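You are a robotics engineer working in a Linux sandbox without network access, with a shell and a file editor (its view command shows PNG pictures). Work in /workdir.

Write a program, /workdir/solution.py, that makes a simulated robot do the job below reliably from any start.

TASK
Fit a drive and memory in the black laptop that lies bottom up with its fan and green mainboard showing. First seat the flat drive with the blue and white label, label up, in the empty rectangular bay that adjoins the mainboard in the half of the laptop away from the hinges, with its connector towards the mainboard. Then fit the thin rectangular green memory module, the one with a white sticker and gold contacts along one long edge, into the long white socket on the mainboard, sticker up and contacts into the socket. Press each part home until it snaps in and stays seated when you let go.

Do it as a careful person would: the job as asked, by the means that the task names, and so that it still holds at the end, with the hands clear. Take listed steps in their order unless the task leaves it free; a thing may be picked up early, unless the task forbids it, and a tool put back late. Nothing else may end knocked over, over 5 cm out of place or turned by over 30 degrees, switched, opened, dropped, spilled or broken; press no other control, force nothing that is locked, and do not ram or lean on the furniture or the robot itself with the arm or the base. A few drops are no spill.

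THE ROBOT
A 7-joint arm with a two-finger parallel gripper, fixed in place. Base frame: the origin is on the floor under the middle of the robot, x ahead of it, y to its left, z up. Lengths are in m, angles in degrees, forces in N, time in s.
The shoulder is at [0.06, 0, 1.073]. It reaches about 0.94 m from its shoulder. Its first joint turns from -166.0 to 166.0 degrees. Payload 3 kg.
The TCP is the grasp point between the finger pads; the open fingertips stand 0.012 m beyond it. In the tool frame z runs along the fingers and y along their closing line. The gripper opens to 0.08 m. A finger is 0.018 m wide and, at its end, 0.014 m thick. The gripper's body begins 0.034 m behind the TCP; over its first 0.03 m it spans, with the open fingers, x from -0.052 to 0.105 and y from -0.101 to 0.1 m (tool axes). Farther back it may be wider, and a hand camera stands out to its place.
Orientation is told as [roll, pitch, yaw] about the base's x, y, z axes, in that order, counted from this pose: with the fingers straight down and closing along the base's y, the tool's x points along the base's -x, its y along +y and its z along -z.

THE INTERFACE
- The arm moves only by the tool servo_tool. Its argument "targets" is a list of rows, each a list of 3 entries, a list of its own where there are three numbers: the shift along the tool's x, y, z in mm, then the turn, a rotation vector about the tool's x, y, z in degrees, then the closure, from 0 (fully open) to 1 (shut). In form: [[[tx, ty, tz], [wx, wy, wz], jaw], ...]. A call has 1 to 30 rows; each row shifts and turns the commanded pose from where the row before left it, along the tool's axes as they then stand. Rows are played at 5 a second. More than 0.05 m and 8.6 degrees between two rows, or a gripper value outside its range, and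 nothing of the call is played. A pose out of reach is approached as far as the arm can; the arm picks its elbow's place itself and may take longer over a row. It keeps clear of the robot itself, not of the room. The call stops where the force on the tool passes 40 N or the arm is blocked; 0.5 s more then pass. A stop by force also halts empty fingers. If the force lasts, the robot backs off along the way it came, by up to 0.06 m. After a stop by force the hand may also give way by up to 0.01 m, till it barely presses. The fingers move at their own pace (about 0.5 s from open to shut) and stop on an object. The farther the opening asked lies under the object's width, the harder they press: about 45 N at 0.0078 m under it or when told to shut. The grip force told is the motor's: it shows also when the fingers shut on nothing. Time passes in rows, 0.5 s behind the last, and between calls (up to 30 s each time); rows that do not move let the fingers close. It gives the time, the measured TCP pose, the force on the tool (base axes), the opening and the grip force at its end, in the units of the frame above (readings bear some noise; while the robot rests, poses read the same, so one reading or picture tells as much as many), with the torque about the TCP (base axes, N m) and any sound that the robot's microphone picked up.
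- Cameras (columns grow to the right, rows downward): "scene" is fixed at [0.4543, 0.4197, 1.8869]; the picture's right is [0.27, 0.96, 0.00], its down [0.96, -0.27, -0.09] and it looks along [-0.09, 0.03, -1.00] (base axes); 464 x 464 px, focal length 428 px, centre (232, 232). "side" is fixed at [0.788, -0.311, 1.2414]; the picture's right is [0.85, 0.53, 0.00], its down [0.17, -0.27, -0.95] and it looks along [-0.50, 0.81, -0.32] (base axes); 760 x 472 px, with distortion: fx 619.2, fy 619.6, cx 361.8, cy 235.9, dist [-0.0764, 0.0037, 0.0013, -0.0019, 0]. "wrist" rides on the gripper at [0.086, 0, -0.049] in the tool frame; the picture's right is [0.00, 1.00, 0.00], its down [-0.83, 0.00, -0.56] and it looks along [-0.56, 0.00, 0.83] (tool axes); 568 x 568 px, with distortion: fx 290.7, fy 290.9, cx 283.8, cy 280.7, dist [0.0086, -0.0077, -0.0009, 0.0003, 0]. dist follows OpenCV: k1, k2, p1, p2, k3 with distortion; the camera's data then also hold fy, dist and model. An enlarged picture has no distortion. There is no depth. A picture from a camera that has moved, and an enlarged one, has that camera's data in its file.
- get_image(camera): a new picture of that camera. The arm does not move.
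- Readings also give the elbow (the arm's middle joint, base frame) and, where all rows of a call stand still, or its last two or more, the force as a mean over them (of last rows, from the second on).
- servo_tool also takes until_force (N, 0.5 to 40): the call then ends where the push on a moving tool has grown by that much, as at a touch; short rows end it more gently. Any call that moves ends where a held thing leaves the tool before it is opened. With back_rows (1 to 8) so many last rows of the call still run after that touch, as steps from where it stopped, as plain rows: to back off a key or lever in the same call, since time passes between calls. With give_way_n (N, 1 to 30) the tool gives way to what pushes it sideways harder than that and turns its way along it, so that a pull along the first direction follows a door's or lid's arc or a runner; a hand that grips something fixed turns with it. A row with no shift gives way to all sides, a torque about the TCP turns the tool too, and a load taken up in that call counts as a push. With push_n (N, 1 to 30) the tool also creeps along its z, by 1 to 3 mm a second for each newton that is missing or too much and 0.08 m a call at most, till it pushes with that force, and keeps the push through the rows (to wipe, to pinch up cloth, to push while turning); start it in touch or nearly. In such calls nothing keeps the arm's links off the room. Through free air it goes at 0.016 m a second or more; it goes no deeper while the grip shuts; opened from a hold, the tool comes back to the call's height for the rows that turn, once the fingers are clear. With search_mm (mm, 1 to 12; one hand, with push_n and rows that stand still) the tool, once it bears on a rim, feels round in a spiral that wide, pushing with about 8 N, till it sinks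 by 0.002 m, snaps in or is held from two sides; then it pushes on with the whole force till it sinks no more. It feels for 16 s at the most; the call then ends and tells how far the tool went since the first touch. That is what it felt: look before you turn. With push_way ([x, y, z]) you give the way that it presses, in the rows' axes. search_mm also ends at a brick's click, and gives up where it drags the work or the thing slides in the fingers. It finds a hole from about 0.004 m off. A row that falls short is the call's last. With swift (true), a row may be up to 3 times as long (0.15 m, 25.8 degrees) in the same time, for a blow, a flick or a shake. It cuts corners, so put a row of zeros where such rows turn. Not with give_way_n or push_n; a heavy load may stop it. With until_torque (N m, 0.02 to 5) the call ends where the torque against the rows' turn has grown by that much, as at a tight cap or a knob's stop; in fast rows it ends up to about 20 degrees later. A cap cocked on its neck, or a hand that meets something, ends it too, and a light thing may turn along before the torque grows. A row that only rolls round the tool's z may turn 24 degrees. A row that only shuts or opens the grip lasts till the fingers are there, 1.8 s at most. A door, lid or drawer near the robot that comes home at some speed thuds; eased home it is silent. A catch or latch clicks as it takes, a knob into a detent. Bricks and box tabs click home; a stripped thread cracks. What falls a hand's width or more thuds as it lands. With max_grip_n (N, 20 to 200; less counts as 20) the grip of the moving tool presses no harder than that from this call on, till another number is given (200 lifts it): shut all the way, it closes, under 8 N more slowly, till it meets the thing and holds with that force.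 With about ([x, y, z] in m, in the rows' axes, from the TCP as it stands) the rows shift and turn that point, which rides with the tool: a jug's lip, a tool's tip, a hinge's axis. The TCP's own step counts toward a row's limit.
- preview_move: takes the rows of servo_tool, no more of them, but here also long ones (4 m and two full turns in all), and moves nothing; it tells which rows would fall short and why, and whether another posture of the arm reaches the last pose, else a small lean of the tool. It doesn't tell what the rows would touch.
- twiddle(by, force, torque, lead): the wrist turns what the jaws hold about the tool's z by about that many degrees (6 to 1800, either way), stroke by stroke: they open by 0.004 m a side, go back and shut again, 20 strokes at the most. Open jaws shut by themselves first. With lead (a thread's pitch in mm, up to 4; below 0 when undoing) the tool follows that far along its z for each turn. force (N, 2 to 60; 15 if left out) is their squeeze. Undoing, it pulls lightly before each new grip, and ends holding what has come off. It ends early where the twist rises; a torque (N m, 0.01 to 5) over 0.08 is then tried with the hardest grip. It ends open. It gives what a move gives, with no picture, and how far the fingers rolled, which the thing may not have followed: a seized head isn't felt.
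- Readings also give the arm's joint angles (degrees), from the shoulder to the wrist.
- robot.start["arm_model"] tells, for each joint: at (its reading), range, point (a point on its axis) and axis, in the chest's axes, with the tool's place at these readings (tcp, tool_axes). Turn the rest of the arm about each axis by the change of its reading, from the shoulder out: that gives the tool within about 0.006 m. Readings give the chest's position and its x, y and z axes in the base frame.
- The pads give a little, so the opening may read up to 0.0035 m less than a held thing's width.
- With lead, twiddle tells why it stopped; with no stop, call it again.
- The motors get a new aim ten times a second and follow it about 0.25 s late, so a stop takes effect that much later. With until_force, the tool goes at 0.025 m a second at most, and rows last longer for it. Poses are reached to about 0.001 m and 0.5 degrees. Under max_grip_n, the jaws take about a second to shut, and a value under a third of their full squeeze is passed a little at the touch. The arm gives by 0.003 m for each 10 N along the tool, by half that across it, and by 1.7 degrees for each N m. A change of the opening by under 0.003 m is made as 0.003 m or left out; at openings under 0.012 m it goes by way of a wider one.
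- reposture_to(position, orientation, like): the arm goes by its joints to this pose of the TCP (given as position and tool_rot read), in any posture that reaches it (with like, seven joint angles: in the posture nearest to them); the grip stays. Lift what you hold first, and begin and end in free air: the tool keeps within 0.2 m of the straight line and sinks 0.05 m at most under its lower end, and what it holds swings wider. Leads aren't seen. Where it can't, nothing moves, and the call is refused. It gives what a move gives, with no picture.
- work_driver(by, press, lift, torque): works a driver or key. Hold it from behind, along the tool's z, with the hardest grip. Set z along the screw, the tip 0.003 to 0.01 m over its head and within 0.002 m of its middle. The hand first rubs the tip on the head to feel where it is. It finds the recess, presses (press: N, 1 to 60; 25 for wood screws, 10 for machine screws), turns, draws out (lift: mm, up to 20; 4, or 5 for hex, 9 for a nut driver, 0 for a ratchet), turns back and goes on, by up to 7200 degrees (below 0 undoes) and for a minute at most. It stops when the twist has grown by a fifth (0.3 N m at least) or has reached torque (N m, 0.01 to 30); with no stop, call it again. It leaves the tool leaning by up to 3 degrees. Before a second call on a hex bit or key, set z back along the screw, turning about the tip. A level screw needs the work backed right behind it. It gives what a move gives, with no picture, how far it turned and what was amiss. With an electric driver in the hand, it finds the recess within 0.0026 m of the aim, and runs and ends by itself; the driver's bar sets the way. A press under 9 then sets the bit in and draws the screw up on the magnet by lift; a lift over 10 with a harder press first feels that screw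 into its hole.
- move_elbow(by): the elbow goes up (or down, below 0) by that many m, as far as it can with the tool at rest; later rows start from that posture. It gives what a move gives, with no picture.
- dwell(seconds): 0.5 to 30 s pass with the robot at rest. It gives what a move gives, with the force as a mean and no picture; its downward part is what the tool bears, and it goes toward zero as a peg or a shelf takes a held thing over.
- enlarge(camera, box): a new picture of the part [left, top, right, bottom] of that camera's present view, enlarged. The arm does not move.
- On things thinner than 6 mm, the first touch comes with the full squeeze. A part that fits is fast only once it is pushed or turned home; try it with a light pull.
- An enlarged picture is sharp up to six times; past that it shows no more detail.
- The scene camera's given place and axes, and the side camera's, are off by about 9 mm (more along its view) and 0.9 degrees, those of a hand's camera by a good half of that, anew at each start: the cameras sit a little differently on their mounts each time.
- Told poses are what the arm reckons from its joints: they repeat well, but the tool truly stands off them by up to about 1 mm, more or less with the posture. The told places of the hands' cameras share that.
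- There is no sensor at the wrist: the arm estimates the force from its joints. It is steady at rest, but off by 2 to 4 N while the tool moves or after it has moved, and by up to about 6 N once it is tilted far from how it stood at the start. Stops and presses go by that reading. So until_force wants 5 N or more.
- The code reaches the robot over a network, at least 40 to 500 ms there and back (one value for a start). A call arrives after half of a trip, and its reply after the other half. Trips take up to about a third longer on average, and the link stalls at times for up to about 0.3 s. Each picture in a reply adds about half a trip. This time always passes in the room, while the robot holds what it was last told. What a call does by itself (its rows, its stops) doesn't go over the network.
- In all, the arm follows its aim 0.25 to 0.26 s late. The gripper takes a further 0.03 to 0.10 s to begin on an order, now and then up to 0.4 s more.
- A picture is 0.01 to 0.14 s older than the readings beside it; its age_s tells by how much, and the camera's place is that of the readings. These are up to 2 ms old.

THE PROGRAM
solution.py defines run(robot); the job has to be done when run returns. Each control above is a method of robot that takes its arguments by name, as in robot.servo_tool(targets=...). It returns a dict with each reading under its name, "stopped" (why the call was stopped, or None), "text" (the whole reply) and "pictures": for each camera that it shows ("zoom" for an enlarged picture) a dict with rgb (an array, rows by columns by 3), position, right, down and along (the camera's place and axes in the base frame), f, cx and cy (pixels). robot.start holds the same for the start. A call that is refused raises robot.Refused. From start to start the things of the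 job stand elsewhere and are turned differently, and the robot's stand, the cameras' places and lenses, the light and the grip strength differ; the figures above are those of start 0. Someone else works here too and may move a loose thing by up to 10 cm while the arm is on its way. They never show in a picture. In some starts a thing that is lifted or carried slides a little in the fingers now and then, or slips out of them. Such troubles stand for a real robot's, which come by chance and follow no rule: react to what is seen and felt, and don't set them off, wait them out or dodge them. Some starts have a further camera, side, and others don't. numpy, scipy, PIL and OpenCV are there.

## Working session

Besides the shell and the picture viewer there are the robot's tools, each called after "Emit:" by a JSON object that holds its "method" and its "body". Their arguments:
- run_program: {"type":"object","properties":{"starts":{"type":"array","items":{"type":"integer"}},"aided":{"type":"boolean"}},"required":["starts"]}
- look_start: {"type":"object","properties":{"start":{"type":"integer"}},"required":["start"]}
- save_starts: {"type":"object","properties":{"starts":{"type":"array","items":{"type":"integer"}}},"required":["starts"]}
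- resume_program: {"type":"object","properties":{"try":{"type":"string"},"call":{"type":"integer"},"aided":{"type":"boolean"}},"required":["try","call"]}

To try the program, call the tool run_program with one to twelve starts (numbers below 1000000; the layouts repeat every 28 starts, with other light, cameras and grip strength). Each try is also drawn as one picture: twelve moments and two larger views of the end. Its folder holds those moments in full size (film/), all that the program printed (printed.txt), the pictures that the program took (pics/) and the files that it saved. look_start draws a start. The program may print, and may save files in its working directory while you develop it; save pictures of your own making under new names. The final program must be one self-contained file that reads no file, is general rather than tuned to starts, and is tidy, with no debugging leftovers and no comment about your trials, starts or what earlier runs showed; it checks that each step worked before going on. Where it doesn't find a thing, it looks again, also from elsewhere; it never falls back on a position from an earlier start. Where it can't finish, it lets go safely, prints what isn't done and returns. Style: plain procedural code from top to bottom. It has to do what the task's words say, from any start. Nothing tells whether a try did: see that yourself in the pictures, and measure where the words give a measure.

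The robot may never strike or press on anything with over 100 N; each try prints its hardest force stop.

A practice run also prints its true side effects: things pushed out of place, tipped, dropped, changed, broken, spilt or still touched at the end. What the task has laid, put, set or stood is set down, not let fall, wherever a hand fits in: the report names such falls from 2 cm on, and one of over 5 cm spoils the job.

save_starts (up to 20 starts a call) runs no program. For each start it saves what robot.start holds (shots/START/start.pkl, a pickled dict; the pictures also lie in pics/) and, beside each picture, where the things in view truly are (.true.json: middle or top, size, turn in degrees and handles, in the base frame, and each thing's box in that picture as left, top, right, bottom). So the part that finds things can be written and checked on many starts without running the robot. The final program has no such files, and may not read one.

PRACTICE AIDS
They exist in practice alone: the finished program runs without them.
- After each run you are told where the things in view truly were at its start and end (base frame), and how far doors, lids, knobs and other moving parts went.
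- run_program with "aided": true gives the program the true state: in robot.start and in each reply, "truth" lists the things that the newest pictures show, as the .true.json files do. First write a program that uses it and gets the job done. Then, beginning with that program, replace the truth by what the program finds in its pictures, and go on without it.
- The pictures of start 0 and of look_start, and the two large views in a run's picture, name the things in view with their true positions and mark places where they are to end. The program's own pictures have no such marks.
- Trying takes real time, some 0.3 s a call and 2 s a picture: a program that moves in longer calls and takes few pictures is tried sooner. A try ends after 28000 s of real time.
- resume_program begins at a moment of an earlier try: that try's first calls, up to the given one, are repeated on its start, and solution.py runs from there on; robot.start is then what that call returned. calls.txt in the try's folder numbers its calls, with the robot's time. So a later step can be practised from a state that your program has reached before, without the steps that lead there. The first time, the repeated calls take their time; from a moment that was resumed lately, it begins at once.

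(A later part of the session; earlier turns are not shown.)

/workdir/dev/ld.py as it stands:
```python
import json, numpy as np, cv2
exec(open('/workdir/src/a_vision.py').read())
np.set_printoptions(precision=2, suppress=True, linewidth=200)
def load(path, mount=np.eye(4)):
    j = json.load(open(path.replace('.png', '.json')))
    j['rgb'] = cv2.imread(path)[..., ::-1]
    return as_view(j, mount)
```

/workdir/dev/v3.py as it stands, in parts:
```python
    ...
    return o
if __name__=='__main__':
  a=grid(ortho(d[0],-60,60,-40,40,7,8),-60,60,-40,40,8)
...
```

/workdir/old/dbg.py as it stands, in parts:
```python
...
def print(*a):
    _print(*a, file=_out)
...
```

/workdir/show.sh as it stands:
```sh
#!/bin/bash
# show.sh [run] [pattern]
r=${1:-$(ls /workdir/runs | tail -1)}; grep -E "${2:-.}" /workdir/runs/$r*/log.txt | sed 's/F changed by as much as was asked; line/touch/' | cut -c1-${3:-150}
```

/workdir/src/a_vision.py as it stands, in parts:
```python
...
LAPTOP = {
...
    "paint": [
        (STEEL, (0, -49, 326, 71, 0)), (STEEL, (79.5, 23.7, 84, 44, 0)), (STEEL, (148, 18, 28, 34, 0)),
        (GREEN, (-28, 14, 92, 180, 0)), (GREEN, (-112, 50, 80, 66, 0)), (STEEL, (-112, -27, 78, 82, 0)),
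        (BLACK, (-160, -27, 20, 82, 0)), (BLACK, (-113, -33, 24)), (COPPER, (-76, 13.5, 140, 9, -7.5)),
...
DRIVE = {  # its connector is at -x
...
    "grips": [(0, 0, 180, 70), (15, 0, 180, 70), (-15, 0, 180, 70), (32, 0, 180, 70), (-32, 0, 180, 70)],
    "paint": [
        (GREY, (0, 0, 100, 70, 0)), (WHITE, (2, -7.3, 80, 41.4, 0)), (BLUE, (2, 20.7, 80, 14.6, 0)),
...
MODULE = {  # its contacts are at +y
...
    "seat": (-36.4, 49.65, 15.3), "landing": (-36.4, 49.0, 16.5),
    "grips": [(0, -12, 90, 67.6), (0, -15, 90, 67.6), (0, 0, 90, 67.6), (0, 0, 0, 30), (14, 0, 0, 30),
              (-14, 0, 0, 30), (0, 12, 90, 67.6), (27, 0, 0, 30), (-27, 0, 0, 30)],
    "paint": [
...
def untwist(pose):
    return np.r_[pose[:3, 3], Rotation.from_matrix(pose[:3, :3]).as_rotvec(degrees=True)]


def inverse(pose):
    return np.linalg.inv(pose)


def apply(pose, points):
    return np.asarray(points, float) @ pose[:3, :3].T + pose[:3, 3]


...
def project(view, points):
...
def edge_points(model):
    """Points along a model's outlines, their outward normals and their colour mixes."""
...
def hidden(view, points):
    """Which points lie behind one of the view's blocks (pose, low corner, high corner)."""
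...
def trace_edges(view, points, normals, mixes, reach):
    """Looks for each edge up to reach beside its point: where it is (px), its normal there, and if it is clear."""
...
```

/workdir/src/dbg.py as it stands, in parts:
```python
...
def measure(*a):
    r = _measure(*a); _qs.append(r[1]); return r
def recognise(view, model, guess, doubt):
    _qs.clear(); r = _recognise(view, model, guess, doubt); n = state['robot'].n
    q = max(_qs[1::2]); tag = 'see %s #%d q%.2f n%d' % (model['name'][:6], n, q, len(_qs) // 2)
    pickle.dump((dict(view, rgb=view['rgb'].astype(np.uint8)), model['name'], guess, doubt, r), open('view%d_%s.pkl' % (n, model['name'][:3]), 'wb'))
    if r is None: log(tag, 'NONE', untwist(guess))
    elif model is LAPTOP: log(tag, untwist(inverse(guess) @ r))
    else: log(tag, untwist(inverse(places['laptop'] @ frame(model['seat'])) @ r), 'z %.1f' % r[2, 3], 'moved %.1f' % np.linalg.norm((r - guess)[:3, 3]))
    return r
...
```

View /workdir/runs/020_start20/film.png

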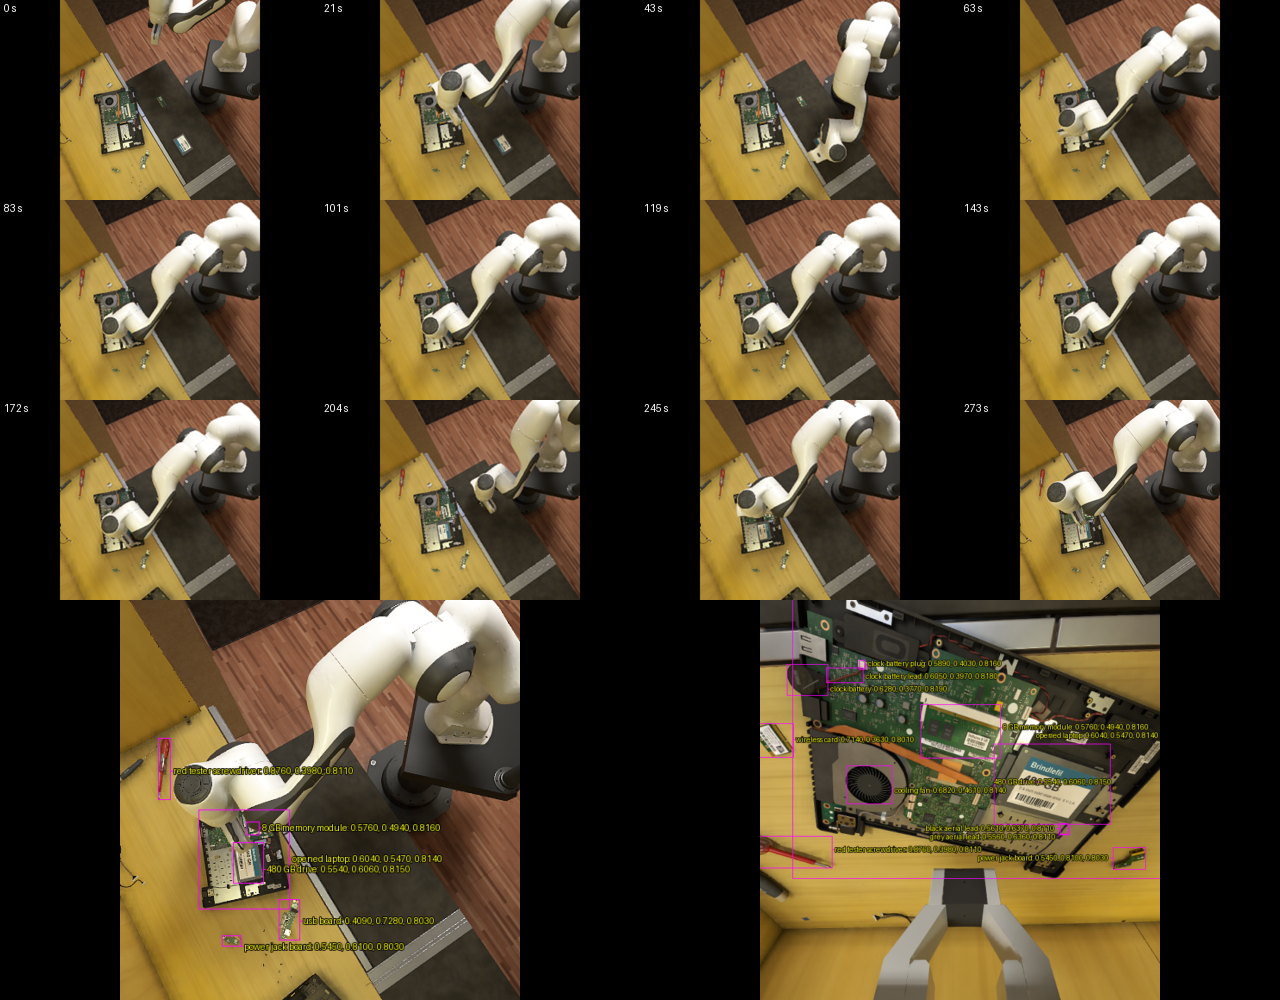

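```bash
cd /workdir && cat > dev/vw.py <<'E'
"""vw.py out cols view.pkl...: draws the model's edge points (green fits, red doesn't)"""
import sys,pickle
exec(open('/workdir/dev/ld.py').read())
MODELS={m['name']:m for m in (LAPTOP,DRIVE,MODULE)}
def draw(f,zoom=True):
    v,name,guess,doubt,r=pickle.load(open(f,'rb')); v['rgb']=v['rgb'].astype(np.float32); m=MODELS[name]
    r2=recognise(v,m,guess,doubt)
    p,q=measure(v,m,r2 if r2 is not None else guess,10)
    print(f,'q %.2f'%q,'found' if r2 is not None else 'NONE',untwist(inverse(guess)@p))
    pts,nor,mix=edge_points(m); P=apply(p,pts)
    found,across,clear=trace_edges(v,P,nor@p[:3,:3].T,mix,0.1*m['reach'])
    u=project(v,P); ok=clear&(abs(((u-found)*across).sum(1))<1); hid=hidden(v,P)
    lo,hi=u.min(0)-30,u.max(0)+30
    if not zoom: lo,hi=np.zeros(2),np.full(2,568.)
    s=700/(hi-lo).max(); A=np.array([[s,0,-lo[0]*s],[0,s,-lo[1]*s]])
    im=cv2.warpAffine(v['rgb'][...,::-1].astype(np.uint8),A,(700,int(min(700,(hi-lo)[1]*s))),flags=cv2.INTER_CUBIC)
    for a,o,h in zip((u-lo)*s,ok,hid): cv2.circle(im,tuple(int(round(x)) for x in a),2,(255,0,0) if h else (0,255,0) if o else (0,0,255),-1)
    return im
if __name__=='__main__':
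    zoom='-w' not in sys.argv; a=[x for x in sys.argv if x!='-w']
    ims=[draw(f,zoom) for f in a[3:]]; c=int(a[2]); rows=[]
    for i in range(0,len(ims),c):
        h=max(x.shape[0] for x in ims[i:i+c]); row=np.zeros((h,700*c,3),np.uint8)
        for j,x in enumerate(ims[i:i+c]): row[:x.shape[0],j*700:j*700+700]=x
        rows.append(row)
    cv2.imwrite(a[1],np.vstack(rows))
E
python3 dev/vw.py /tmp/m.png 2 runs/020_start6/view66_mem.pkl runs/020_start6/view89_mem.pkl runs/020_start20/view115_mem.pkl runs/020_start23/view81_mem.pkl; ./show.sh 020_start23 "" 130 | sed -n '/> grasp mem/,/> press mem/p' | grep -v "^see laptop"
```

```text
runs/020_start6/view66_mem.pkl q 0.43 NONE [-0.1  -0.17 -0.17 -0.1  -0.11  0.01]
runs/020_start6/view89_mem.pkl q 0.66 found [-0.08  0.07 -1.23  1.44 -0.56 -0.21]
runs/020_start20/view115_mem.pkl q 0.59 NONE [ 0.13 -0.8   0.72 -0.38 -0.63 -0.3 ]
runs/020_start23/view81_mem.pkl q 0.88 found [-0.42  0.29 -1.3   0.04 -0.15  0.38]
> grasp memory module @47
grip (0, -12, 90, 67.6) yaw 90 lean 0 wt -51 -47 stretch 311 593 bench 799.3
 #48 t92 [ -29.6 -244.7   39.9] [0.3, -0.6, 44.9] F [0.6 1.1 0.5] w75.1 g0 q4 157 q7 7  
see memory #49 q0.94 n1 [   7.26 -281.98  -16.18    0.61   -0.29   -3.48] z 799.5 moved 0.5
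 #50 t94 [ -29.9 -244.3   15.8] [-0.2, -0.3, 44.9] F [0.5 0.5 0.1] w75.1 g0 q4 156 q7 10  
 #51 t96 [ -29.9 -244.3   11.9] [-0.2, -0.3, 44.9] F [1.8 0.3 0.5] w75.1 g0 q4 156 q7 10 touch 
 #52 t97 [ -30.  -244.4   11.8] [-0.1, -0.3, 44.9] F [2.1 0.4 0.6] w75.1 g0 q4 156 q7 10 touch 
 #53 t98 [ -30.  -244.4   11.9] [-0.1, -0.3, 44.9] F [1.8 0.1 0.8] w75.1 g0 q4 156 q7 10  
 #54 t100 [ -30.  -244.4   11.8] [-0.1, -0.3, 44.9] F [1.7 0.2 0.6] w66.3 g34 q4 156 q7 10  
> carry memory module @54
 #55 t102 [ -30.5 -245.3   47. ] [-0.2, -0.3, 44.9] F [ 1.4  0.3 -1.4] w66.3 g33 q4 157 q7 8  
 #56 t105 [-37.2  37.   46.2] [0.0, 0.3, 48.3] F [ 0.2  0.5 -0.7] w66.3 g34 q4 96 q7 6  
see memory #57 q0.89 n1 [-0.38 -0.52 19.83  0.13  0.66 -0.49] z 834.5 moved 0.9
  offset landing [ 0.09  0.72 18.98 -0.11  0.81 -0.41]
 #58 t107 [-37.3  36.   31.1] [-0.7, 0.1, 48.7] F [ 1.  -0.3  0. ] w66.3 g33 q4 96 q7 6  
see memory #59 q0.96 n1 [-0.44 -1.14  5.16 -0.31  0.02 -0.36] z 819.5 moved 0.2
  offset landing [-0.3  -0.57  3.91 -0.25  0.02 -0.35]
 #60 t109 [-37.4  37.2  29.5] [-0.6, 0.1, 48.7] F [ 0.8 -0.9  0.4] w66.3 g33 q4 96 q7 6 touch 
 #61 t111 [-37.3  36.6  29.5] [-0.6, 0.1, 48.8] F [ 0.4 -0.  -0.2] w66.3 g34 q4 96 q7 6 touch 
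see memory #62 q0.97 n1 [-0.39 -0.7   3.33 -0.2   0.18 -0.12] z 817.7 moved 0.3
  offset landing [-0.49  0.04  2.3  -0.17  0.21 -0.11]
> let_go @62
 #63 t112 [-37.5  36.8  29.5] [-0.6, 0.1, 48.8] F [ 0.4  0.3 -1. ] w66.3 g33 q4 96 q7 6  
 #64 t113 [-37.5  36.8  29.5] [-0.6, 0.1, 48.8] F [0.9 0.5 1. ] w70.5 g0 q4 96 q7 6  
 #65 t115 [-37.8  36.5  61.6] [-0.7, 0.1, 48.8] F [ 0.   0.4 -0.7] w70.5 g0 q4 97 q7 6  
> locate memory module @65
 #66 t117 [-37.   73.7 118.7] [0.0, 0.2, 48.8] F [ 0.8  0.9 -0.3] w70.5 g0 q4 85 q7 5  
see memory #67 q0.94 n1 [-1.93  0.13  1.36 -0.01 -0.29 -0.38] z 815.6 moved 2.7
  offset seat [-0.05 -0.17  0.98 -0.14 -0.36 -0.6 ]
> press memory module @67
```

View /tmp/m.png

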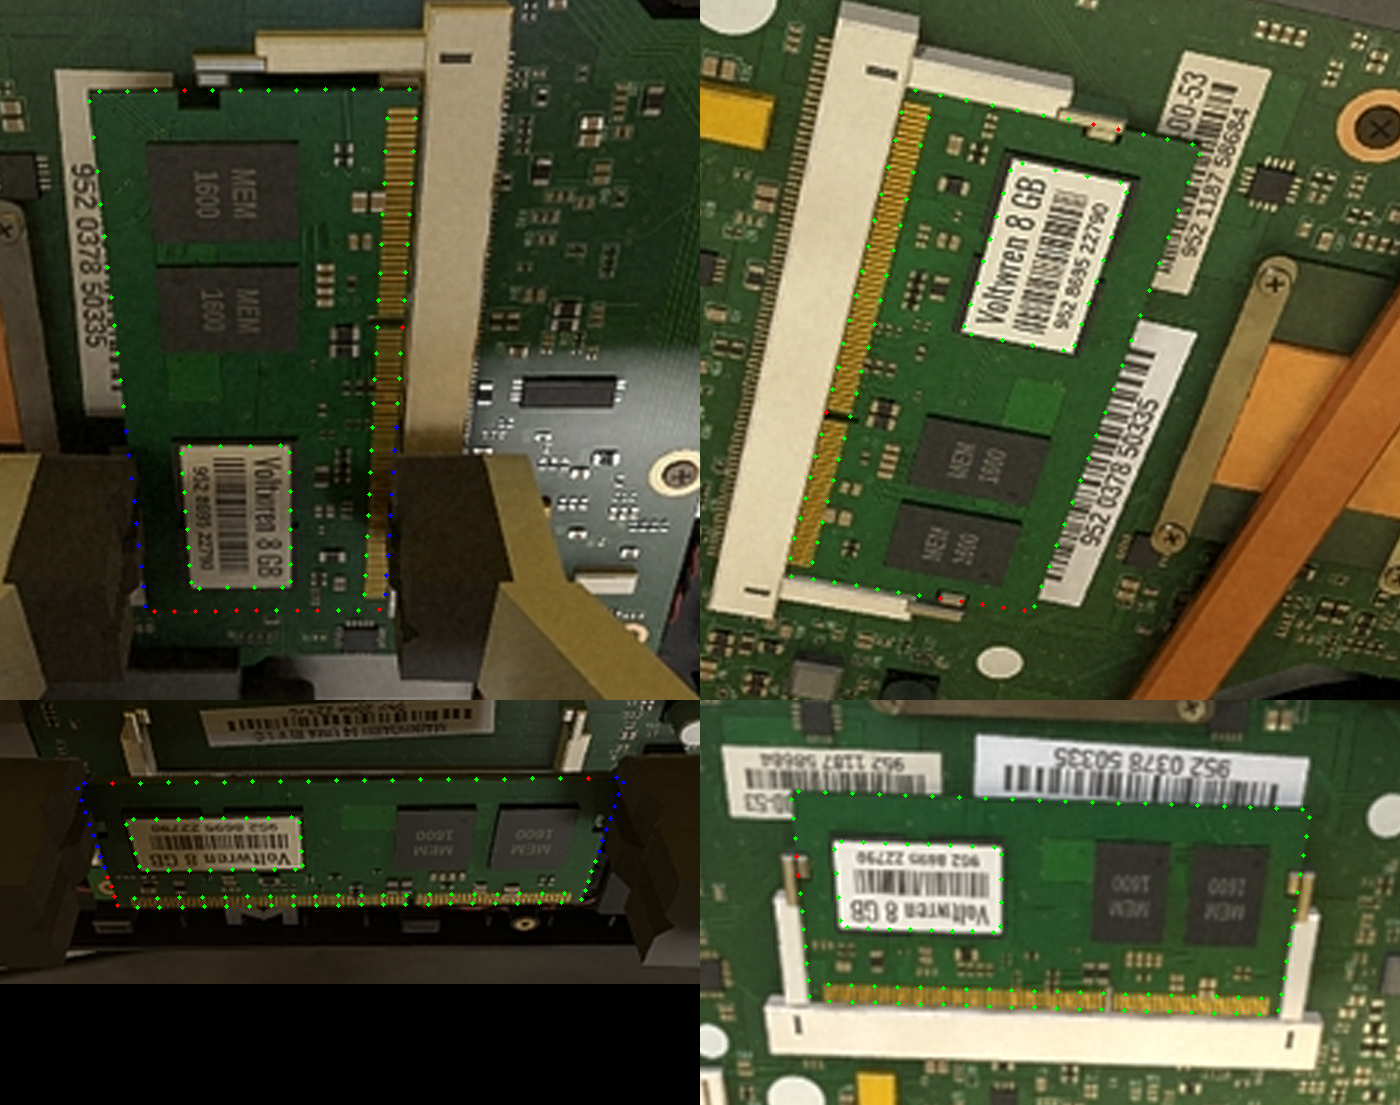

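```bash
cd /workdir && cat src/a_vision.py
```

```text
"""Fit a drive and a memory module into an opened laptop.

Lengths are in mm and angles in degrees; a pose is a 4 x 4 matrix in the base frame.
"""
import cv2
import numpy as np
from scipy.ndimage import gaussian_filter1d
from scipy.optimize import least_squares
from scipy.spatial.transform import Rotation

# ------------------------------------------------------------------ what the things look like
# A thing's frame lies in the middle of its underside.
# "paint" is a rough drawing of its top, to find it by: (colour, shape).
# "edges" are exact outlines, to measure it by: (shape, height, sides, what is stronger inside).
# A shape is a disc (x, y, radius) or a rectangle (x, y, length, width, turn).
# "grips" are ways to hold a part, the best first: (x, y, turn of the hand, span between the fingers).
# "seat" is where a part belongs in the laptop, and "landing" where it is set down before it is pushed home.

BLACK, GREY, STEEL, WHITE = (48, 48, 48), (85, 85, 85), (175, 175, 175), (230, 230, 230)
GREEN, BLUE, COPPER, GOLD = (60, 110, 65), (55, 120, 150), (215, 130, 60), (170, 165, 70)
LIGHT, GREENISH, BLUISH, YELLOWISH = (0.33, 0.34, 0.33), (-1, 1, 0), (-1, 0, 1), (1, 0, -1)

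LAPTOP = {
    "name": "laptop", "top": 14, "extent": (336, 216), "grain": 3.0, "reach": 6.0, "size": (340, 236, 21),
    "paint": [
        (STEEL, (0, -49, 326, 71, 0)), (STEEL, (79.5, 23.7, 84, 44, 0)), (STEEL, (148, 18, 28, 34, 0)),
        (GREEN, (-28, 14, 92, 180, 0)), (GREEN, (-112, 50, 80, 66, 0)), (STEEL, (-112, -27, 78, 82, 0)),
        (BLACK, (-160, -27, 20, 82, 0)), (BLACK, (-113, -33, 24)), (COPPER, (-76, 13.5, 140, 9, -7.5)),
        (COPPER, (-34.6, 8, 21, 24, 0)), (WHITE, (-36.4, 66.5, 80, 12, 0)), (WHITE, (-35.4, 49.2, 47, 8, 4)),
        (WHITE, (-47.8, 33.7, 43, 10, -2)), (WHITE, (-7.9, 34.2, 28, 8, 0)), (WHITE, (74.5, 76.7, 20, 9, 5)),
        (WHITE, (151, 79, 10, 36, 0)), (STEEL, (25.5, 63, 12, 32, 0)), (GOLD, (25.4, 22.2, 4, 38, 0)),
    ],
    "edges": [
        ((-35.35, 49.21, 46.93, 9.0, 4.0), 14.0, "NESW", LIGHT),      # stickers on the mainboard
        ((-47.84, 33.73, 42.98, 11.52, -2.0), 14.0, "NESW", LIGHT),
        ((-7.91, 34.24, 27.94, 8.98, 0.0), 14.0, "NESW", LIGHT),
        ((1.6, 82.65, 4.35), 14.0, "", LIGHT),                        # white dots
        ((13.58, 72.67, 2.71), 14.0, "", LIGHT),
        ((-81.3, 35.74, 2.81), 14.0, "", LIGHT),
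        ((-111.7, 78.62, 2.93), 14.0, "", LIGHT),
        ((-55.7, -43.62, 2.87), 14.0, "", LIGHT),
        ((-4.33, -46.56, 2.86), 14.0, "", LIGHT),
        ((2.56, 17.25, 4.21), 14.0, "", LIGHT),                       # rings round the screws
        ((-17.36, 100.65, 3.72), 14.0, "", LIGHT),
        ((12.6, 99.61, 2.4), 14.0, "", LIGHT),
        ((-71.78, 100.63, 3.03), 14.0, "", LIGHT),
        ((-62.66, -69.53, 3.1), 14.0, "", LIGHT),
        ((17.63, -71.55, 2.78), 14.0, "", LIGHT),
        ((25.41, 22.22, 3.57, 38.04, 0.0), 16.3, "NES", YELLOWISH),   # tongue of the drive's connector
        ((79.54, 23.75, 83.99, 43.98, 0.0), 10.54, "NESW", LIGHT),    # plate on the floor of the bay
        ((91.04, -49.85, 144.62, 71.24, 0.0), 10.37, "N", LIGHT),     # plate beside the bay
        ((74.54, 76.67, 20.01, 9.53, 5.0), 10.26, "NESW", LIGHT),     # sticker beside the bay
    ],
}
DRIVE = {  # its connector is at -x
    "name": "drive", "top": 7, "extent": (108, 78), "grain": 2.0, "reach": 4.0, "size": (100, 70, 7),
    "seat": (73.5, 20.7, 12.3), "landing": (79.0, 20.7, 12.3),
    "grips": [(0, 0, 180, 70), (15, 0, 180, 70), (-15, 0, 180, 70), (32, 0, 180, 70), (-32, 0, 180, 70)],
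    "paint": [
        (GREY, (0, 0, 100, 70, 0)), (WHITE, (2, -7.3, 80, 41.4, 0)), (BLUE, (2, 20.7, 80, 14.6, 0)),
        (STEEL, (-12, 4.7, 42, 8.5, 0)), (STEEL, (-8, -18, 45, 8.5, 0)),
    ],
    "edges": [
        ((2, -7.3, 80, 41.4, 0), 7.05, "NESW", LIGHT),
        ((2, 20.7, 80, 14.6, 0), 7.05, "NEW", BLUISH),
    ],
}
MODULE = {  # its contacts are at +y
    "name": "memory module", "top": 1, "extent": (74, 36), "grain": 1.0, "reach": 2.0, "size": (67.6, 30, 2),
    "seat": (-36.4, 49.65, 15.3), "landing": (-36.4, 49.0, 16.5),
    "grips": [(0, -12, 90, 67.6), (0, -15, 90, 67.6), (0, 0, 90, 67.6), (0, 0, 0, 30), (14, 0, 0, 30),
              (-14, 0, 0, 30), (0, 12, 90, 67.6), (27, 0, 0, 30), (-27, 0, 0, 30)],
    "paint": [
        (GREEN, (0, 0, 67.6, 30, 0)), (GOLD, (0, 13.4, 64, 2.6, 0)), (BLACK, (-24, -3, 10, 14, 0)),
        (BLACK, (-11, -3, 10, 14, 0)), (WHITE, (17.5, -3, 22, 12, 0)),
    ],
    "edges": [
        ((0, 0, 67.6, 30.1, 0), 1.0, "ESW", GREENISH),
        ((17.5, -3, 22, 12, 0), 2.05, "NESW", LIGHT),
        ((0, 13.45, 64, 2.6, 0), 1.0, "NS", YELLOWISH),
    ],
}


# ------------------------------------------------------------------ geometry

def frame(position=(0, 0, 0), yaw=0.0, pitch=0.0, roll=0.0):
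    pose = np.eye(4)
    pose[:3, :3] = Rotation.from_euler("xyz", [roll, pitch, yaw], degrees=True).as_matrix()
    pose[:3, 3] = position
    return pose


def twist(vector):
    """The pose for a shift and a rotation vector."""
    pose = frame(vector[:3])
    pose[:3, :3] = Rotation.from_rotvec(np.array(vector[3:6], float), degrees=True).as_matrix()
    return pose


def untwist(pose):
    return np.r_[pose[:3, 3], Rotation.from_matrix(pose[:3, :3]).as_rotvec(degrees=True)]


def inverse(pose):
    return np.linalg.inv(pose)


def apply(pose, points):
    return np.asarray(points, float) @ pose[:3, :3].T + pose[:3, 3]


def heading(pose):
    return np.degrees(np.arctan2(-pose[0, 1], pose[1, 1]))


def lean(pose):
    return np.degrees(np.arccos(min(1.0, abs(pose[2, 2]))))


def wrap(angle):
    return (angle + 180) % 360 - 180


# ------------------------------------------------------------------ vision

def as_view(picture, mount=np.eye(4)):
    """A picture with its camera's pose; mount corrects the pose that the robot tells."""
    told = frame(np.array(picture["position"]) * 1000)
    told[:3, :3] = Rotation.from_matrix(np.c_[picture["right"], picture["down"], picture["along"]]).as_matrix()
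    return {"rgb": np.asarray(picture["rgb"], np.float32), "told": told, "pose": told @ mount,
            "focal": np.array([picture["f"], picture.get("fy", picture["f"])]),
            "centre": np.array([picture["cx"], picture["cy"]]), "dist": picture.get("dist")}


def project(view, points):
    local = apply(inverse(view["pose"]), points)
    flat = np.clip(local[..., :2] / np.maximum(local[..., 2:], 1.0), -1.6, 1.6)
    if view["dist"] is not None:
        square = np.minimum((flat ** 2).sum(-1, keepdims=True), 2.2)
        flat = flat * (1 + view["dist"][0] * square + view["dist"][1] * square ** 2)
    return flat * view["focal"] + view["centre"]


def sample(image, pixels):
    pixels = pixels.astype(np.float32)
    return cv2.remap(image, pixels[..., 0], pixels[..., 1], cv2.INTER_LINEAR, borderMode=cv2.BORDER_REPLICATE)


def in_picture(view, pixels):
    return ((pixels > 3) & (pixels < np.array(view["rgb"].shape[1::-1]) - 4)).all(-1)


def tones(rgb):
    """Brightness and two colour contrasts, as logarithms, so that exposure and colour cast drop out."""
    red, green, blue = cv2.split(np.log(cv2.GaussianBlur(rgb, (0, 0), 0.8) + 25))
    return cv2.merge([(red + green + blue) / 3, 2 * (green - red), green - blue])


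def drawing(model, grain):
    fine = grain / 4
    columns, rows = (int(size / grain) for size in model["extent"])
    x, y = np.meshgrid((np.arange(columns * 4) - columns * 2 + 0.5) * fine, (np.arange(rows * 4) - rows * 2 + 0.5) * fine)
    image = np.full((*x.shape, 3), BLACK, np.float32)
    for colour, shape in model["paint"]:
        offset = (x - shape[0]) + 1j * (y - shape[1])
        if len(shape) == 3:
            image[abs(offset) < shape[2]] = colour
        else:
            offset = offset * np.exp(-1j * np.radians(shape[4]))
            image[(abs(offset.real) < shape[2] / 2) & (abs(offset.imag) < shape[3] / 2)] = colour
    return cv2.resize(image, (columns, rows), interpolation=cv2.INTER_AREA)


def search(view, model, middle, radius, count=3):
    """The best matches (score, pose) for a thing lying flat, at any turn, within radius of middle."""
    grain = max(model["grain"], min(2.0, radius / 80))
    pattern = tones(drawing(model, grain))
    half = (np.array(pattern.shape[1::-1]) - 1) / 2
    cells = int((radius + max(model["extent"]) / 2) / grain)
    steps = (np.arange(4 * cells + 2) - 2 * cells - 0.5) * grain / 2
    x, y = np.meshgrid(steps, steps)
    pixels = project(view, np.dstack([x, y, np.full_like(x, model["top"])]) + middle)
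    plan = np.where(in_picture(view, pixels)[..., None], sample(view["rgb"], pixels), np.float32(GREY))
    size = 2 * cells + 1
    plan = tones(cv2.resize(plan, (size, size), interpolation=cv2.INTER_AREA))
    plan += 0.05 * (np.indices((size, size)).sum(0) % 2)[..., None].astype(np.float32)  # keeps plain areas from matching
    found = []
    for yaw in range(0, 360, 5):
        turn = frame(yaw=yaw)[:2, :2]
        span = np.array([2 * int(radius / grain) + pattern.shape[1], 2 * int(radius / grain) + pattern.shape[0]])
        warp = np.c_[turn, cells - turn @ (span - 1) / 2]
        turned = cv2.warpAffine(plan, warp, tuple(span), flags=cv2.INTER_LINEAR | cv2.WARP_INVERSE_MAP,
                                borderMode=cv2.BORDER_REFLECT)
        scores = cv2.matchTemplate(turned, pattern, cv2.TM_CCOEFF_NORMED)
        inside = np.hypot(*(np.indices(scores.shape) - int(radius / grain))) <= radius / grain
        for _ in range(count):
            _, score, _, corner = cv2.minMaxLoc(scores, inside.astype(np.uint8))
            place = (warp @ np.r_[corner + half, 1] - cells) * grain
            found.append((score, frame(np.r_[place, 0] + middle, yaw)))
            cv2.circle(scores, corner, int(half[1]), -1, -1)
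    best = []
    for score, pose in sorted(found, key=lambda match: -match[0]):
        if all(np.linalg.norm(pose[:3, 3] - other[:3, 3]) > half[1] * grain for _, other in best):
            best.append((score, pose))
    return best[:count]


def edge_points(model):
    """Points along a model's outlines, their outward normals and their colour mixes."""
    points, normals, mixes = [], [], []
    for shape, height, sides, mix in model["edges"]:
        if len(shape) == 3:
            spots = [(shape[2] * way, way) for way in np.exp(2j * np.pi * np.arange(8) / 8)]
        else:
            spots, turn = [], np.exp(1j * np.radians(shape[4]))
            for side in sides:
                way = 1j ** "ENWS".index(side)
                depth, length = shape[2:4] if side in "EW" else shape[3:1:-1]
                for along in np.linspace(1 - length / 2, length / 2 - 1, int(np.clip(length / 2.5, 2, 20))):
                    spots.append((turn * way * (depth / 2 + 1j * along), turn * way))
        for spot, way in spots:
            points.append([shape[0] + spot.real, shape[1] + spot.imag, height])
            normals.append([way.real, way.imag, 0])
            mixes.append(mix)
    return np.array(points), np.array(normals), np.array(mixes, np.float32)


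def hidden(view, points):
    """Which points lie behind one of the view's blocks (pose, low corner, high corner)."""
    result = np.zeros(len(points), bool)
    for pose, low, high in view.get("blocks", []):
        eye = apply(inverse(pose), view["pose"][:3, 3])
        rays = apply(inverse(pose), points) - eye + 1e-9
        first, second = (low - eye) / rays, (high - eye) / rays
        enter, leave = np.minimum(first, second).max(1), np.maximum(first, second).min(1)
        result |= (enter < leave) & (enter < 1) & (leave > 0)
    return result


def trace_edges(view, points, normals, mixes, reach):
    """Looks for each edge up to reach beside its point: where it is (px), its normal there, and if it is clear."""
    offsets = np.linspace(-1, 1, 41)
    start = project(view, points)
    along = project(view, points + 0.1 * np.cross(normals, [0, 0, 1])) - start
    outward = project(view, points + 0.1 * normals) - start
    across = along[:, ::-1] * [1, -1] / (np.linalg.norm(along, axis=1, keepdims=True) + 1e-9)
    scale = (across * outward).sum(1) / 0.1
    across *= np.sign(scale)[:, None]
    span = np.maximum(abs(scale) * reach, 2.5)
    pixels = (start[:, None, None] + (span[:, None] * offsets)[..., None, None] * across[:, None, None]
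              + np.linspace(-5, 5, 5)[:, None] * along[:, None, None])
    colours = sample(view["rgb"], pixels.reshape(len(points), -1, 2)).reshape(len(points), 41, 5, 3).mean(2)
    smooth = max(1.0, 16 / np.median(span))
    slope = -gaussian_filter1d((colours * mixes[:, None]).sum(2), smooth, axis=1, order=1, mode="nearest")
    peak = np.clip((slope * (1 - 0.4 * offsets ** 2)).argmax(1), 1, 39)
    before, top, after = (slope[np.arange(len(points)), peak + step] for step in (-1, 0, 1))
    fine = np.clip(0.5 * (after - before) / np.maximum(2 * top - before - after, 1e-6), -1, 1)
    found = start + ((offsets[peak] + fine / 20) * span)[:, None] * across
    return found, across, (top * 20 / span * np.maximum(1, span / 12) > 2.5) & (abs(offsets[peak]) < 0.9)


def measure(view, model, guess, lean_play):
    """Fits a thing's outlines to a view: its pose, and the share of outlines found on the side that fits worst."""
    points, normals, mixes = edge_points(model)
    seen = in_picture(view, project(view, apply(guess, points))) & ~hidden(view, apply(guess, points))
    if seen.sum() < 25:
        return guess, 0.0
    points, normals, mixes = points[seen], normals[seen], mixes[seen]
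    play = np.array([50, 50, 10, lean_play, lean_play, 50])
    change = np.zeros(6)
    for reach, slack in ((1, 4), (0.7, 2), (0.4, 1), (0.2, 0.6), (0.1, 0.4)):
        pose = guess @ twist(change)
        found, across, clear = trace_edges(view, apply(pose, points), normals @ pose[:3, :3].T, mixes,
                                           reach * model["reach"])
        for _ in range(6):
            misses = [((project(view, apply(guess @ twist(change + step), points)) - found) * across).sum(1)
                      for step in np.vstack([np.zeros(6), 0.01 * np.eye(6)])]
            slopes = (np.array(misses[1:]) - misses[0]) / 0.01
            weights = clear / (slack ** 2 + misses[0] ** 2) / 4
            change -= np.linalg.solve((slopes * weights) @ slopes.T + np.diag(play ** -2.0),
                                      slopes @ (weights * misses[0]) + change / play ** 2)
    fitting = clear & (abs(misses[0]) < 1.0)
    sides = [normals @ way > 0.8 for way in ([1, 0, 0], [0, 1, 0], [-1, 0, 0], [0, -1, 0])]
    return guess @ twist(change), min((fitting[side].sum() + 2 * fitting.mean()) / (side.sum() + 2) for side in sides)


def starting_poses(view, model, guess, doubt):
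    """Poses to measure from: the guess, the matches around it, and those nearer, farther and tilted."""
    yield guess
    matches = [pose for _, pose in search(view, model, guess[:3, 3], doubt, 2)]
    yield from matches
    for pose in matches:
        ray = (view["pose"] - pose)[:3, 3]
        for nearer in (0, 0.04, -0.04, 0.09, -0.09):
            for pitch, roll in ((0, 0), (0, 8), (0, -8), (8, 0), (-8, 0), (0, 18), (0, -18), (18, 0), (-18, 0)):
                if model is not LAPTOP or pitch == roll == 0:
                    yield frame(ray * nearer) @ pose @ frame(pitch=pitch, roll=roll)


def recognise(view, model, guess, doubt):
    """The pose of a thing that shows in the view within doubt of the guess, or None."""
    lean_play = 1.0 if model is LAPTOP else 10.0
    best, best_quality = None, 0.6
    for pose in starting_poses(view, model, guess, doubt):
        for _ in range(2):
            pose, quality = measure(view, model, pose, lean_play)
        if quality > best_quality:
            best, best_quality = pose, quality
        if quality > 0.8:
            break
    return best
```

```bash
cd /workdir && cat src/b_motion.py
```

```text
# ------------------------------------------------------------------ the arm

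SHOULDER = np.array([60.0, 0.0, 1073.0])
DOWN = np.diag([-1.0, 1.0, -1.0, 1.0])   # the tool's axes with the fingers straight down
FINGERTIP = 12.0                         # how far the fingers stand beyond the TCP
OPEN = 80.0
EASY_STRETCH = 695.0                     # from shoulder to wrist, with the elbow still well bent
CARRY_HEIGHT = 35.0                      # over the bench: clears the laptop
STILL = [0.0, 0.0, 0.0]

state = {}    # the robot, its last reading, its aim and what it has learnt of its camera
places = {}   # where each thing was last seen in this run


def ask(control, **arguments):
    """Calls one of the robot's controls, and counts the snaps that it hears."""
    reply = getattr(state["robot"], control)(**arguments)
    state["snaps"] += "snap" in str(reply.get("heard"))
    return reply


def hand(tips, yaw, pitch=0.0):
    """The tool's pose with the fingertips at this point."""
    return frame(tips, yaw, pitch) @ frame([0, 0, FINGERTIP]) @ DOWN


def tool():
    """The tool's measured pose."""
    roll, pitch, yaw = state["reading"]["tool_rot"]
    return frame(np.array(state["reading"]["position"]) * 1000, yaw, pitch, roll) @ DOWN


def fingertips():
    return apply(tool(), [0, 0, FINGERTIP])


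def opening():
    return state["reading"]["gripper_width"] * 1000


def force():
    return np.array(state["reading"].get("mean force", state["reading"]["wrist_force"]))


def raised(pose, height):
    return frame([0, 0, height]) @ pose


def bearing(position):
    return np.degrees(np.arctan2(position[1] - SHOULDER[1], position[0] - SHOULDER[0]))


def stretch(pose):
    """How far the wrist is from the shoulder at this pose of the tool."""
    x, y, z = apply(inverse(pose), SHOULDER)
    return np.hypot(np.hypot(x, y) - 88, z + 210)


def wrist_turn(pose):
    """About how far the last joint stands from the middle of its range at this pose."""
    return wrap(heading(pose) - bearing(pose[:3, 3]) - 45)


def between(start, goal, share):
    pose = start @ twist(np.r_[STILL, untwist(inverse(start) @ goal)[3:] * share])
    pose[:3, 3] = start[:3, 3] + (goal - start)[:3, 3] * share
    return pose


def upright(pose, limit):
    """The same pose of the tool, turned about the fingertips till it leans by no more than limit."""
    tips = pose @ frame([0, 0, FINGERTIP])
    straight = frame(tips[:3, 3], heading(pose)) @ DOWN
    return between(straight, tips, limit / max(lean(pose), limit)) @ frame([0, 0, -FINGERTIP])


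def play(poses, width=None, **options):
    """Leads the aim through the poses, one a row. True if all rows were played."""
    if width is not None:
        state["jaw"] = float(np.clip(1 - width / OPEN, 0, 1))
    for first in range(0, len(poses), 30):
        path = [state["aim"]] + poses[first:first + 30]
        steps = [untwist(inverse(a) @ b) for a, b in zip(path, path[1:])]
        rows = [[step[:3].tolist(), step[3:].tolist(), state["jaw"]] for step in steps]
        state["reading"] = reading = ask("servo_tool", targets=rows, **options)
        state["aim"] = path[-1]
        if reading["stopped"]:
            state["aim"] = tool()
            if "on the row's line" in reading["stopped"]:
                way = path[-1][:3, 3] - path[0][:3, 3]
                state["aim"] = between(path[0], path[-1], (tool() - path[0])[:3, 3] @ way / (way @ way + 1e-9))
            return False
    return True


def move(goal, step, width=None, **options):
    """A straight move, step mm a row, with time to settle. True if it wasn't stopped."""
    change = untwist(inverse(state["aim"]) @ goal)
    count = max(1, int(np.ceil(max(np.linalg.norm(change[:3]) / step, np.linalg.norm(change[3:]) / 4))))
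    return play([between(state["aim"], goal, (i + 1) / count) for i in range(count)] + [goal] * 2, width, **options)


def shift(vector, step, **options):
    return move(frame(vector) @ state["aim"], step, **options)


def set_fingers(width):
    return play([state["aim"]] * 3, width)


def correct(goal):
    """Makes up for most of what the measured pose lacks of the goal."""
    return move(between(tool(), goal, 0.8) @ inverse(tool()) @ state["aim"], 2)


def rise(height):
    """Goes straight up till the fingertips are at least this high over the bench."""
    lack = state["bench"] + height - apply(state["aim"], [0, 0, FINGERTIP])[2]
    return lack < 1 or shift([0, 0, lack], 7)


def travel(goal, width=None):
    """A move through free air that turns the wrist the way its range allows."""
    if np.linalg.norm(untwist(inverse(tool()) @ state["aim"])) > 4:
        state["aim"] = tool()
    start = state["aim"]
    turn = wrist_turn(goal) - wrist_turn(start) + wrap(bearing(goal[:3, 3]) - bearing(start[:3, 3]))
    unturned = frame(goal[:3, 3], -turn) @ frame(-goal[:3, 3]) @ goal
    rest = untwist(inverse(start) @ unturned)
    count = int(np.ceil(max(np.linalg.norm(rest[:3]) / 28, (abs(turn) + np.linalg.norm(rest[3:])) / 5.3))) + 1
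    shares = 0.5 - 0.5 * np.cos(np.pi * np.arange(1, count + 1) / count)
    poses = [between(start, unturned, share) for share in shares]
    for pose, share in zip(poses, shares):
        pose[:3, :3] = frame(yaw=turn * share)[:3, :3] @ pose[:3, :3]
    return play(poses + poses[-1:] * 3, width)


def touch_down(depth):
    """Lowers the tool by depth at most, till it is stopped twice at the same height. True if it touches."""
    lowest = raised(state["aim"], -depth)
    for _ in range(4):
        before = tool()[2, 3]
        if move(lowest, max(0.8, depth / 28), until_force=6):
            return False
        if before - tool()[2, 3] < 0.4:
            break
    return True


def let_go():
    """Eases any push, opens the fingers a little, and lifts them clear."""
    move(tool(), 2)
    set_fingers(opening() + 4.2)
    rise(50)


# ------------------------------------------------------------------ looking

def blocks(model):
    """What may hide a thing from the wrist camera: the hand and the other things."""
    half = opening() / 2
    found = [(tool(), np.array(low), np.array(high)) for low, high in (
        ((-11, half - 1, -10), (11, half + 16, 13)), ((-11, -half - 16, -10), (11, 1 - half, 13)),
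        ((-12, half, -45), (12, half + 28, -10)), ((-12, -half - 28, -45), (12, -half, -10)),
        ((-30, -105, -100), (30, 105, -34)))]
    if model is LAPTOP:
        for part in (DRIVE, MODULE):
            high = np.array(part["size"]) * [0.5, 0.5, 1] + 1.5
            found.append((places[part["name"]], high * [-1, -1, 0], high))
    elif on_bench(model):
        found.append((places["laptop"], np.array([-168, -97, 3]), np.array([168, 116, 21])))
    return found


def on_bench(model):
    return places[model["name"]][2, 3] < state["bench"] + 3


def corners(model, margin):
    half = np.array(model["size"][:2]) / 2 + margin
    return apply(places[model["name"]], [[x * half[0], y * half[1], 0] for x in (-1, 1) for y in (-1, 1)])


def wrist_view(points):
    """An enlarged wrist picture that takes in the points."""
    lens = dict(state["lens"], pose=tool() @ state["camera"] @ state["mount"])
    pixels = project(lens, points)
    size = lens["rgb"].shape[0]
    low, high = np.clip(pixels.min(0), 0, size), np.clip(pixels.max(0), 0, size)
    side = int(np.clip((high - low).max(), size / 6 + 1, size - 2))
    left, top = (int(value) for value in np.clip((low + high - side) / 2, 0, size - side))
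    reply = ask("enlarge", camera="wrist", box=[left, top, left + side, top + side])
    return as_view(reply["pictures"]["zoom"], state["mount"])


def spot(model, doubt):
    """Looks for a thing in the latest wrist picture, within doubt of its last place, and notes where it is."""
    pose = recognise(dict(state["view"], blocks=blocks(model)), model, places[model["name"]], doubt)
    if pose is not None:
        places[model["name"]] = pose
    return pose is not None


def look(model, doubt):
    state["view"] = wrist_view(corners(model, max(doubt, 45)))
    return spot(model, doubt)


def viewpoint(target, yaw, height, pitch=0.0):
    """A pose within reach from which the wrist camera, height above the target, sees it past the fingers."""
    pose = hand(STILL, yaw, pitch)
    eye = apply(frame(target, yaw), [-height * np.tan(np.radians(22 - pitch)), 0, height])
    pose = frame(eye - apply(pose, state["camera"][:3, 3])) @ pose
    while stretch(pose) > EASY_STRETCH - 10:
        pose = frame(-5 * frame(yaw=bearing(pose[:3, 3]))[:3, 0]) @ pose
    return pose


def visit(model):
    """Brings the wrist camera over a thing's last place and looks for it: close by, then from higher up."""
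    target = places[model["name"]][:3, 3]
    yaw = bearing(target) + 45 + np.clip(wrist_turn(tool()), -110, 20)
    for height, doubt in ((300, 70), (380, 160)) if model is LAPTOP else ((150, 55), (260, 150)):
        rise(50)
        travel(viewpoint(target, yaw, height))
        if look(model, doubt):
            return True
    return False


def bench_point(view):
    """Where a camera's axis meets the bench."""
    return apply(view["pose"], [0, 0, (state["bench"] - view["pose"][2, 3]) / view["pose"][2, 2]])


def matches_on_bench(view, model):
    middle = bench_point(view)
    return [pose for _, pose in search(view, model, middle, 450, 2)]


def find(model):
    """Finds a thing: at its last place, or else in new pictures with the arm in several places."""
    if visit(model):
        return True
    for swing in (40, -35, 0):
        yaw = bearing(state["middle"]) + swing
        travel(hand(apply(frame([*SHOULDER[:2], state["bench"]], yaw), [450, 0, 270]), yaw - swing))
        views = [as_view(ask("get_image", camera=camera)["pictures"][camera], mount)
                 for camera, mount in (("scene", np.eye(4)), ("wrist", state["mount"]))]
        for view in views:
            for places[model["name"]] in matches_on_bench(view, model):
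                if visit(model):
                    return True
    return False


def calibrate():
    """Finds how the wrist camera truly sits, and the bench's height, from several views of the laptop."""
    shots = []
    for turn, height, pitch in ((-70, 230, 15), (0, 210, -15), (40, 300, 0), (110, 230, 15)):
        middle = apply(places["laptop"], [15, 25, LAPTOP["top"]])
        travel(viewpoint(middle, bearing(middle) + turn, height, pitch))
        if look(LAPTOP, 25):
            shots.append((state["view"]["told"], inverse(state["view"]["pose"]) @ places["laptop"]))
    if len(shots) < 3:
        return False
    marks = np.array([[-70, -40, 14], [-70, 90, 14], [100, -40, 14], [100, 90, 14]])

    def misses(values):
        return np.concatenate([(apply(told @ twist(values[:6]) @ seen, marks)
                                - apply(frame(values[6:9], values[9]), marks)).ravel() for told, seen in shots])

    best = least_squares(misses, np.r_[np.zeros(6), places["laptop"][:3, 3], heading(places["laptop"])])
    if abs(best.fun).max() > 2.0:
        return False
    state["mount"], state["bench"], places["laptop"] = twist(best.x[:6]), best.x[8], frame(best.x[6:9], best.x[9])
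    return True


def locate(part):
    """Finds a part and, where it lies in the laptop, the laptop in the same picture."""
    if not find(part):
        return False
    return on_bench(part) or spot(LAPTOP, 15) or (find(LAPTOP) and find(part))


def offset(part, place):
    """A part's shift and turn from its seat or its landing place, in the laptop's axes."""
    return untwist(inverse(places["laptop"] @ frame(part[place])) @ places[part["name"]])


def within(values, limits):
    return bool((abs(values) <= limits).all())
```

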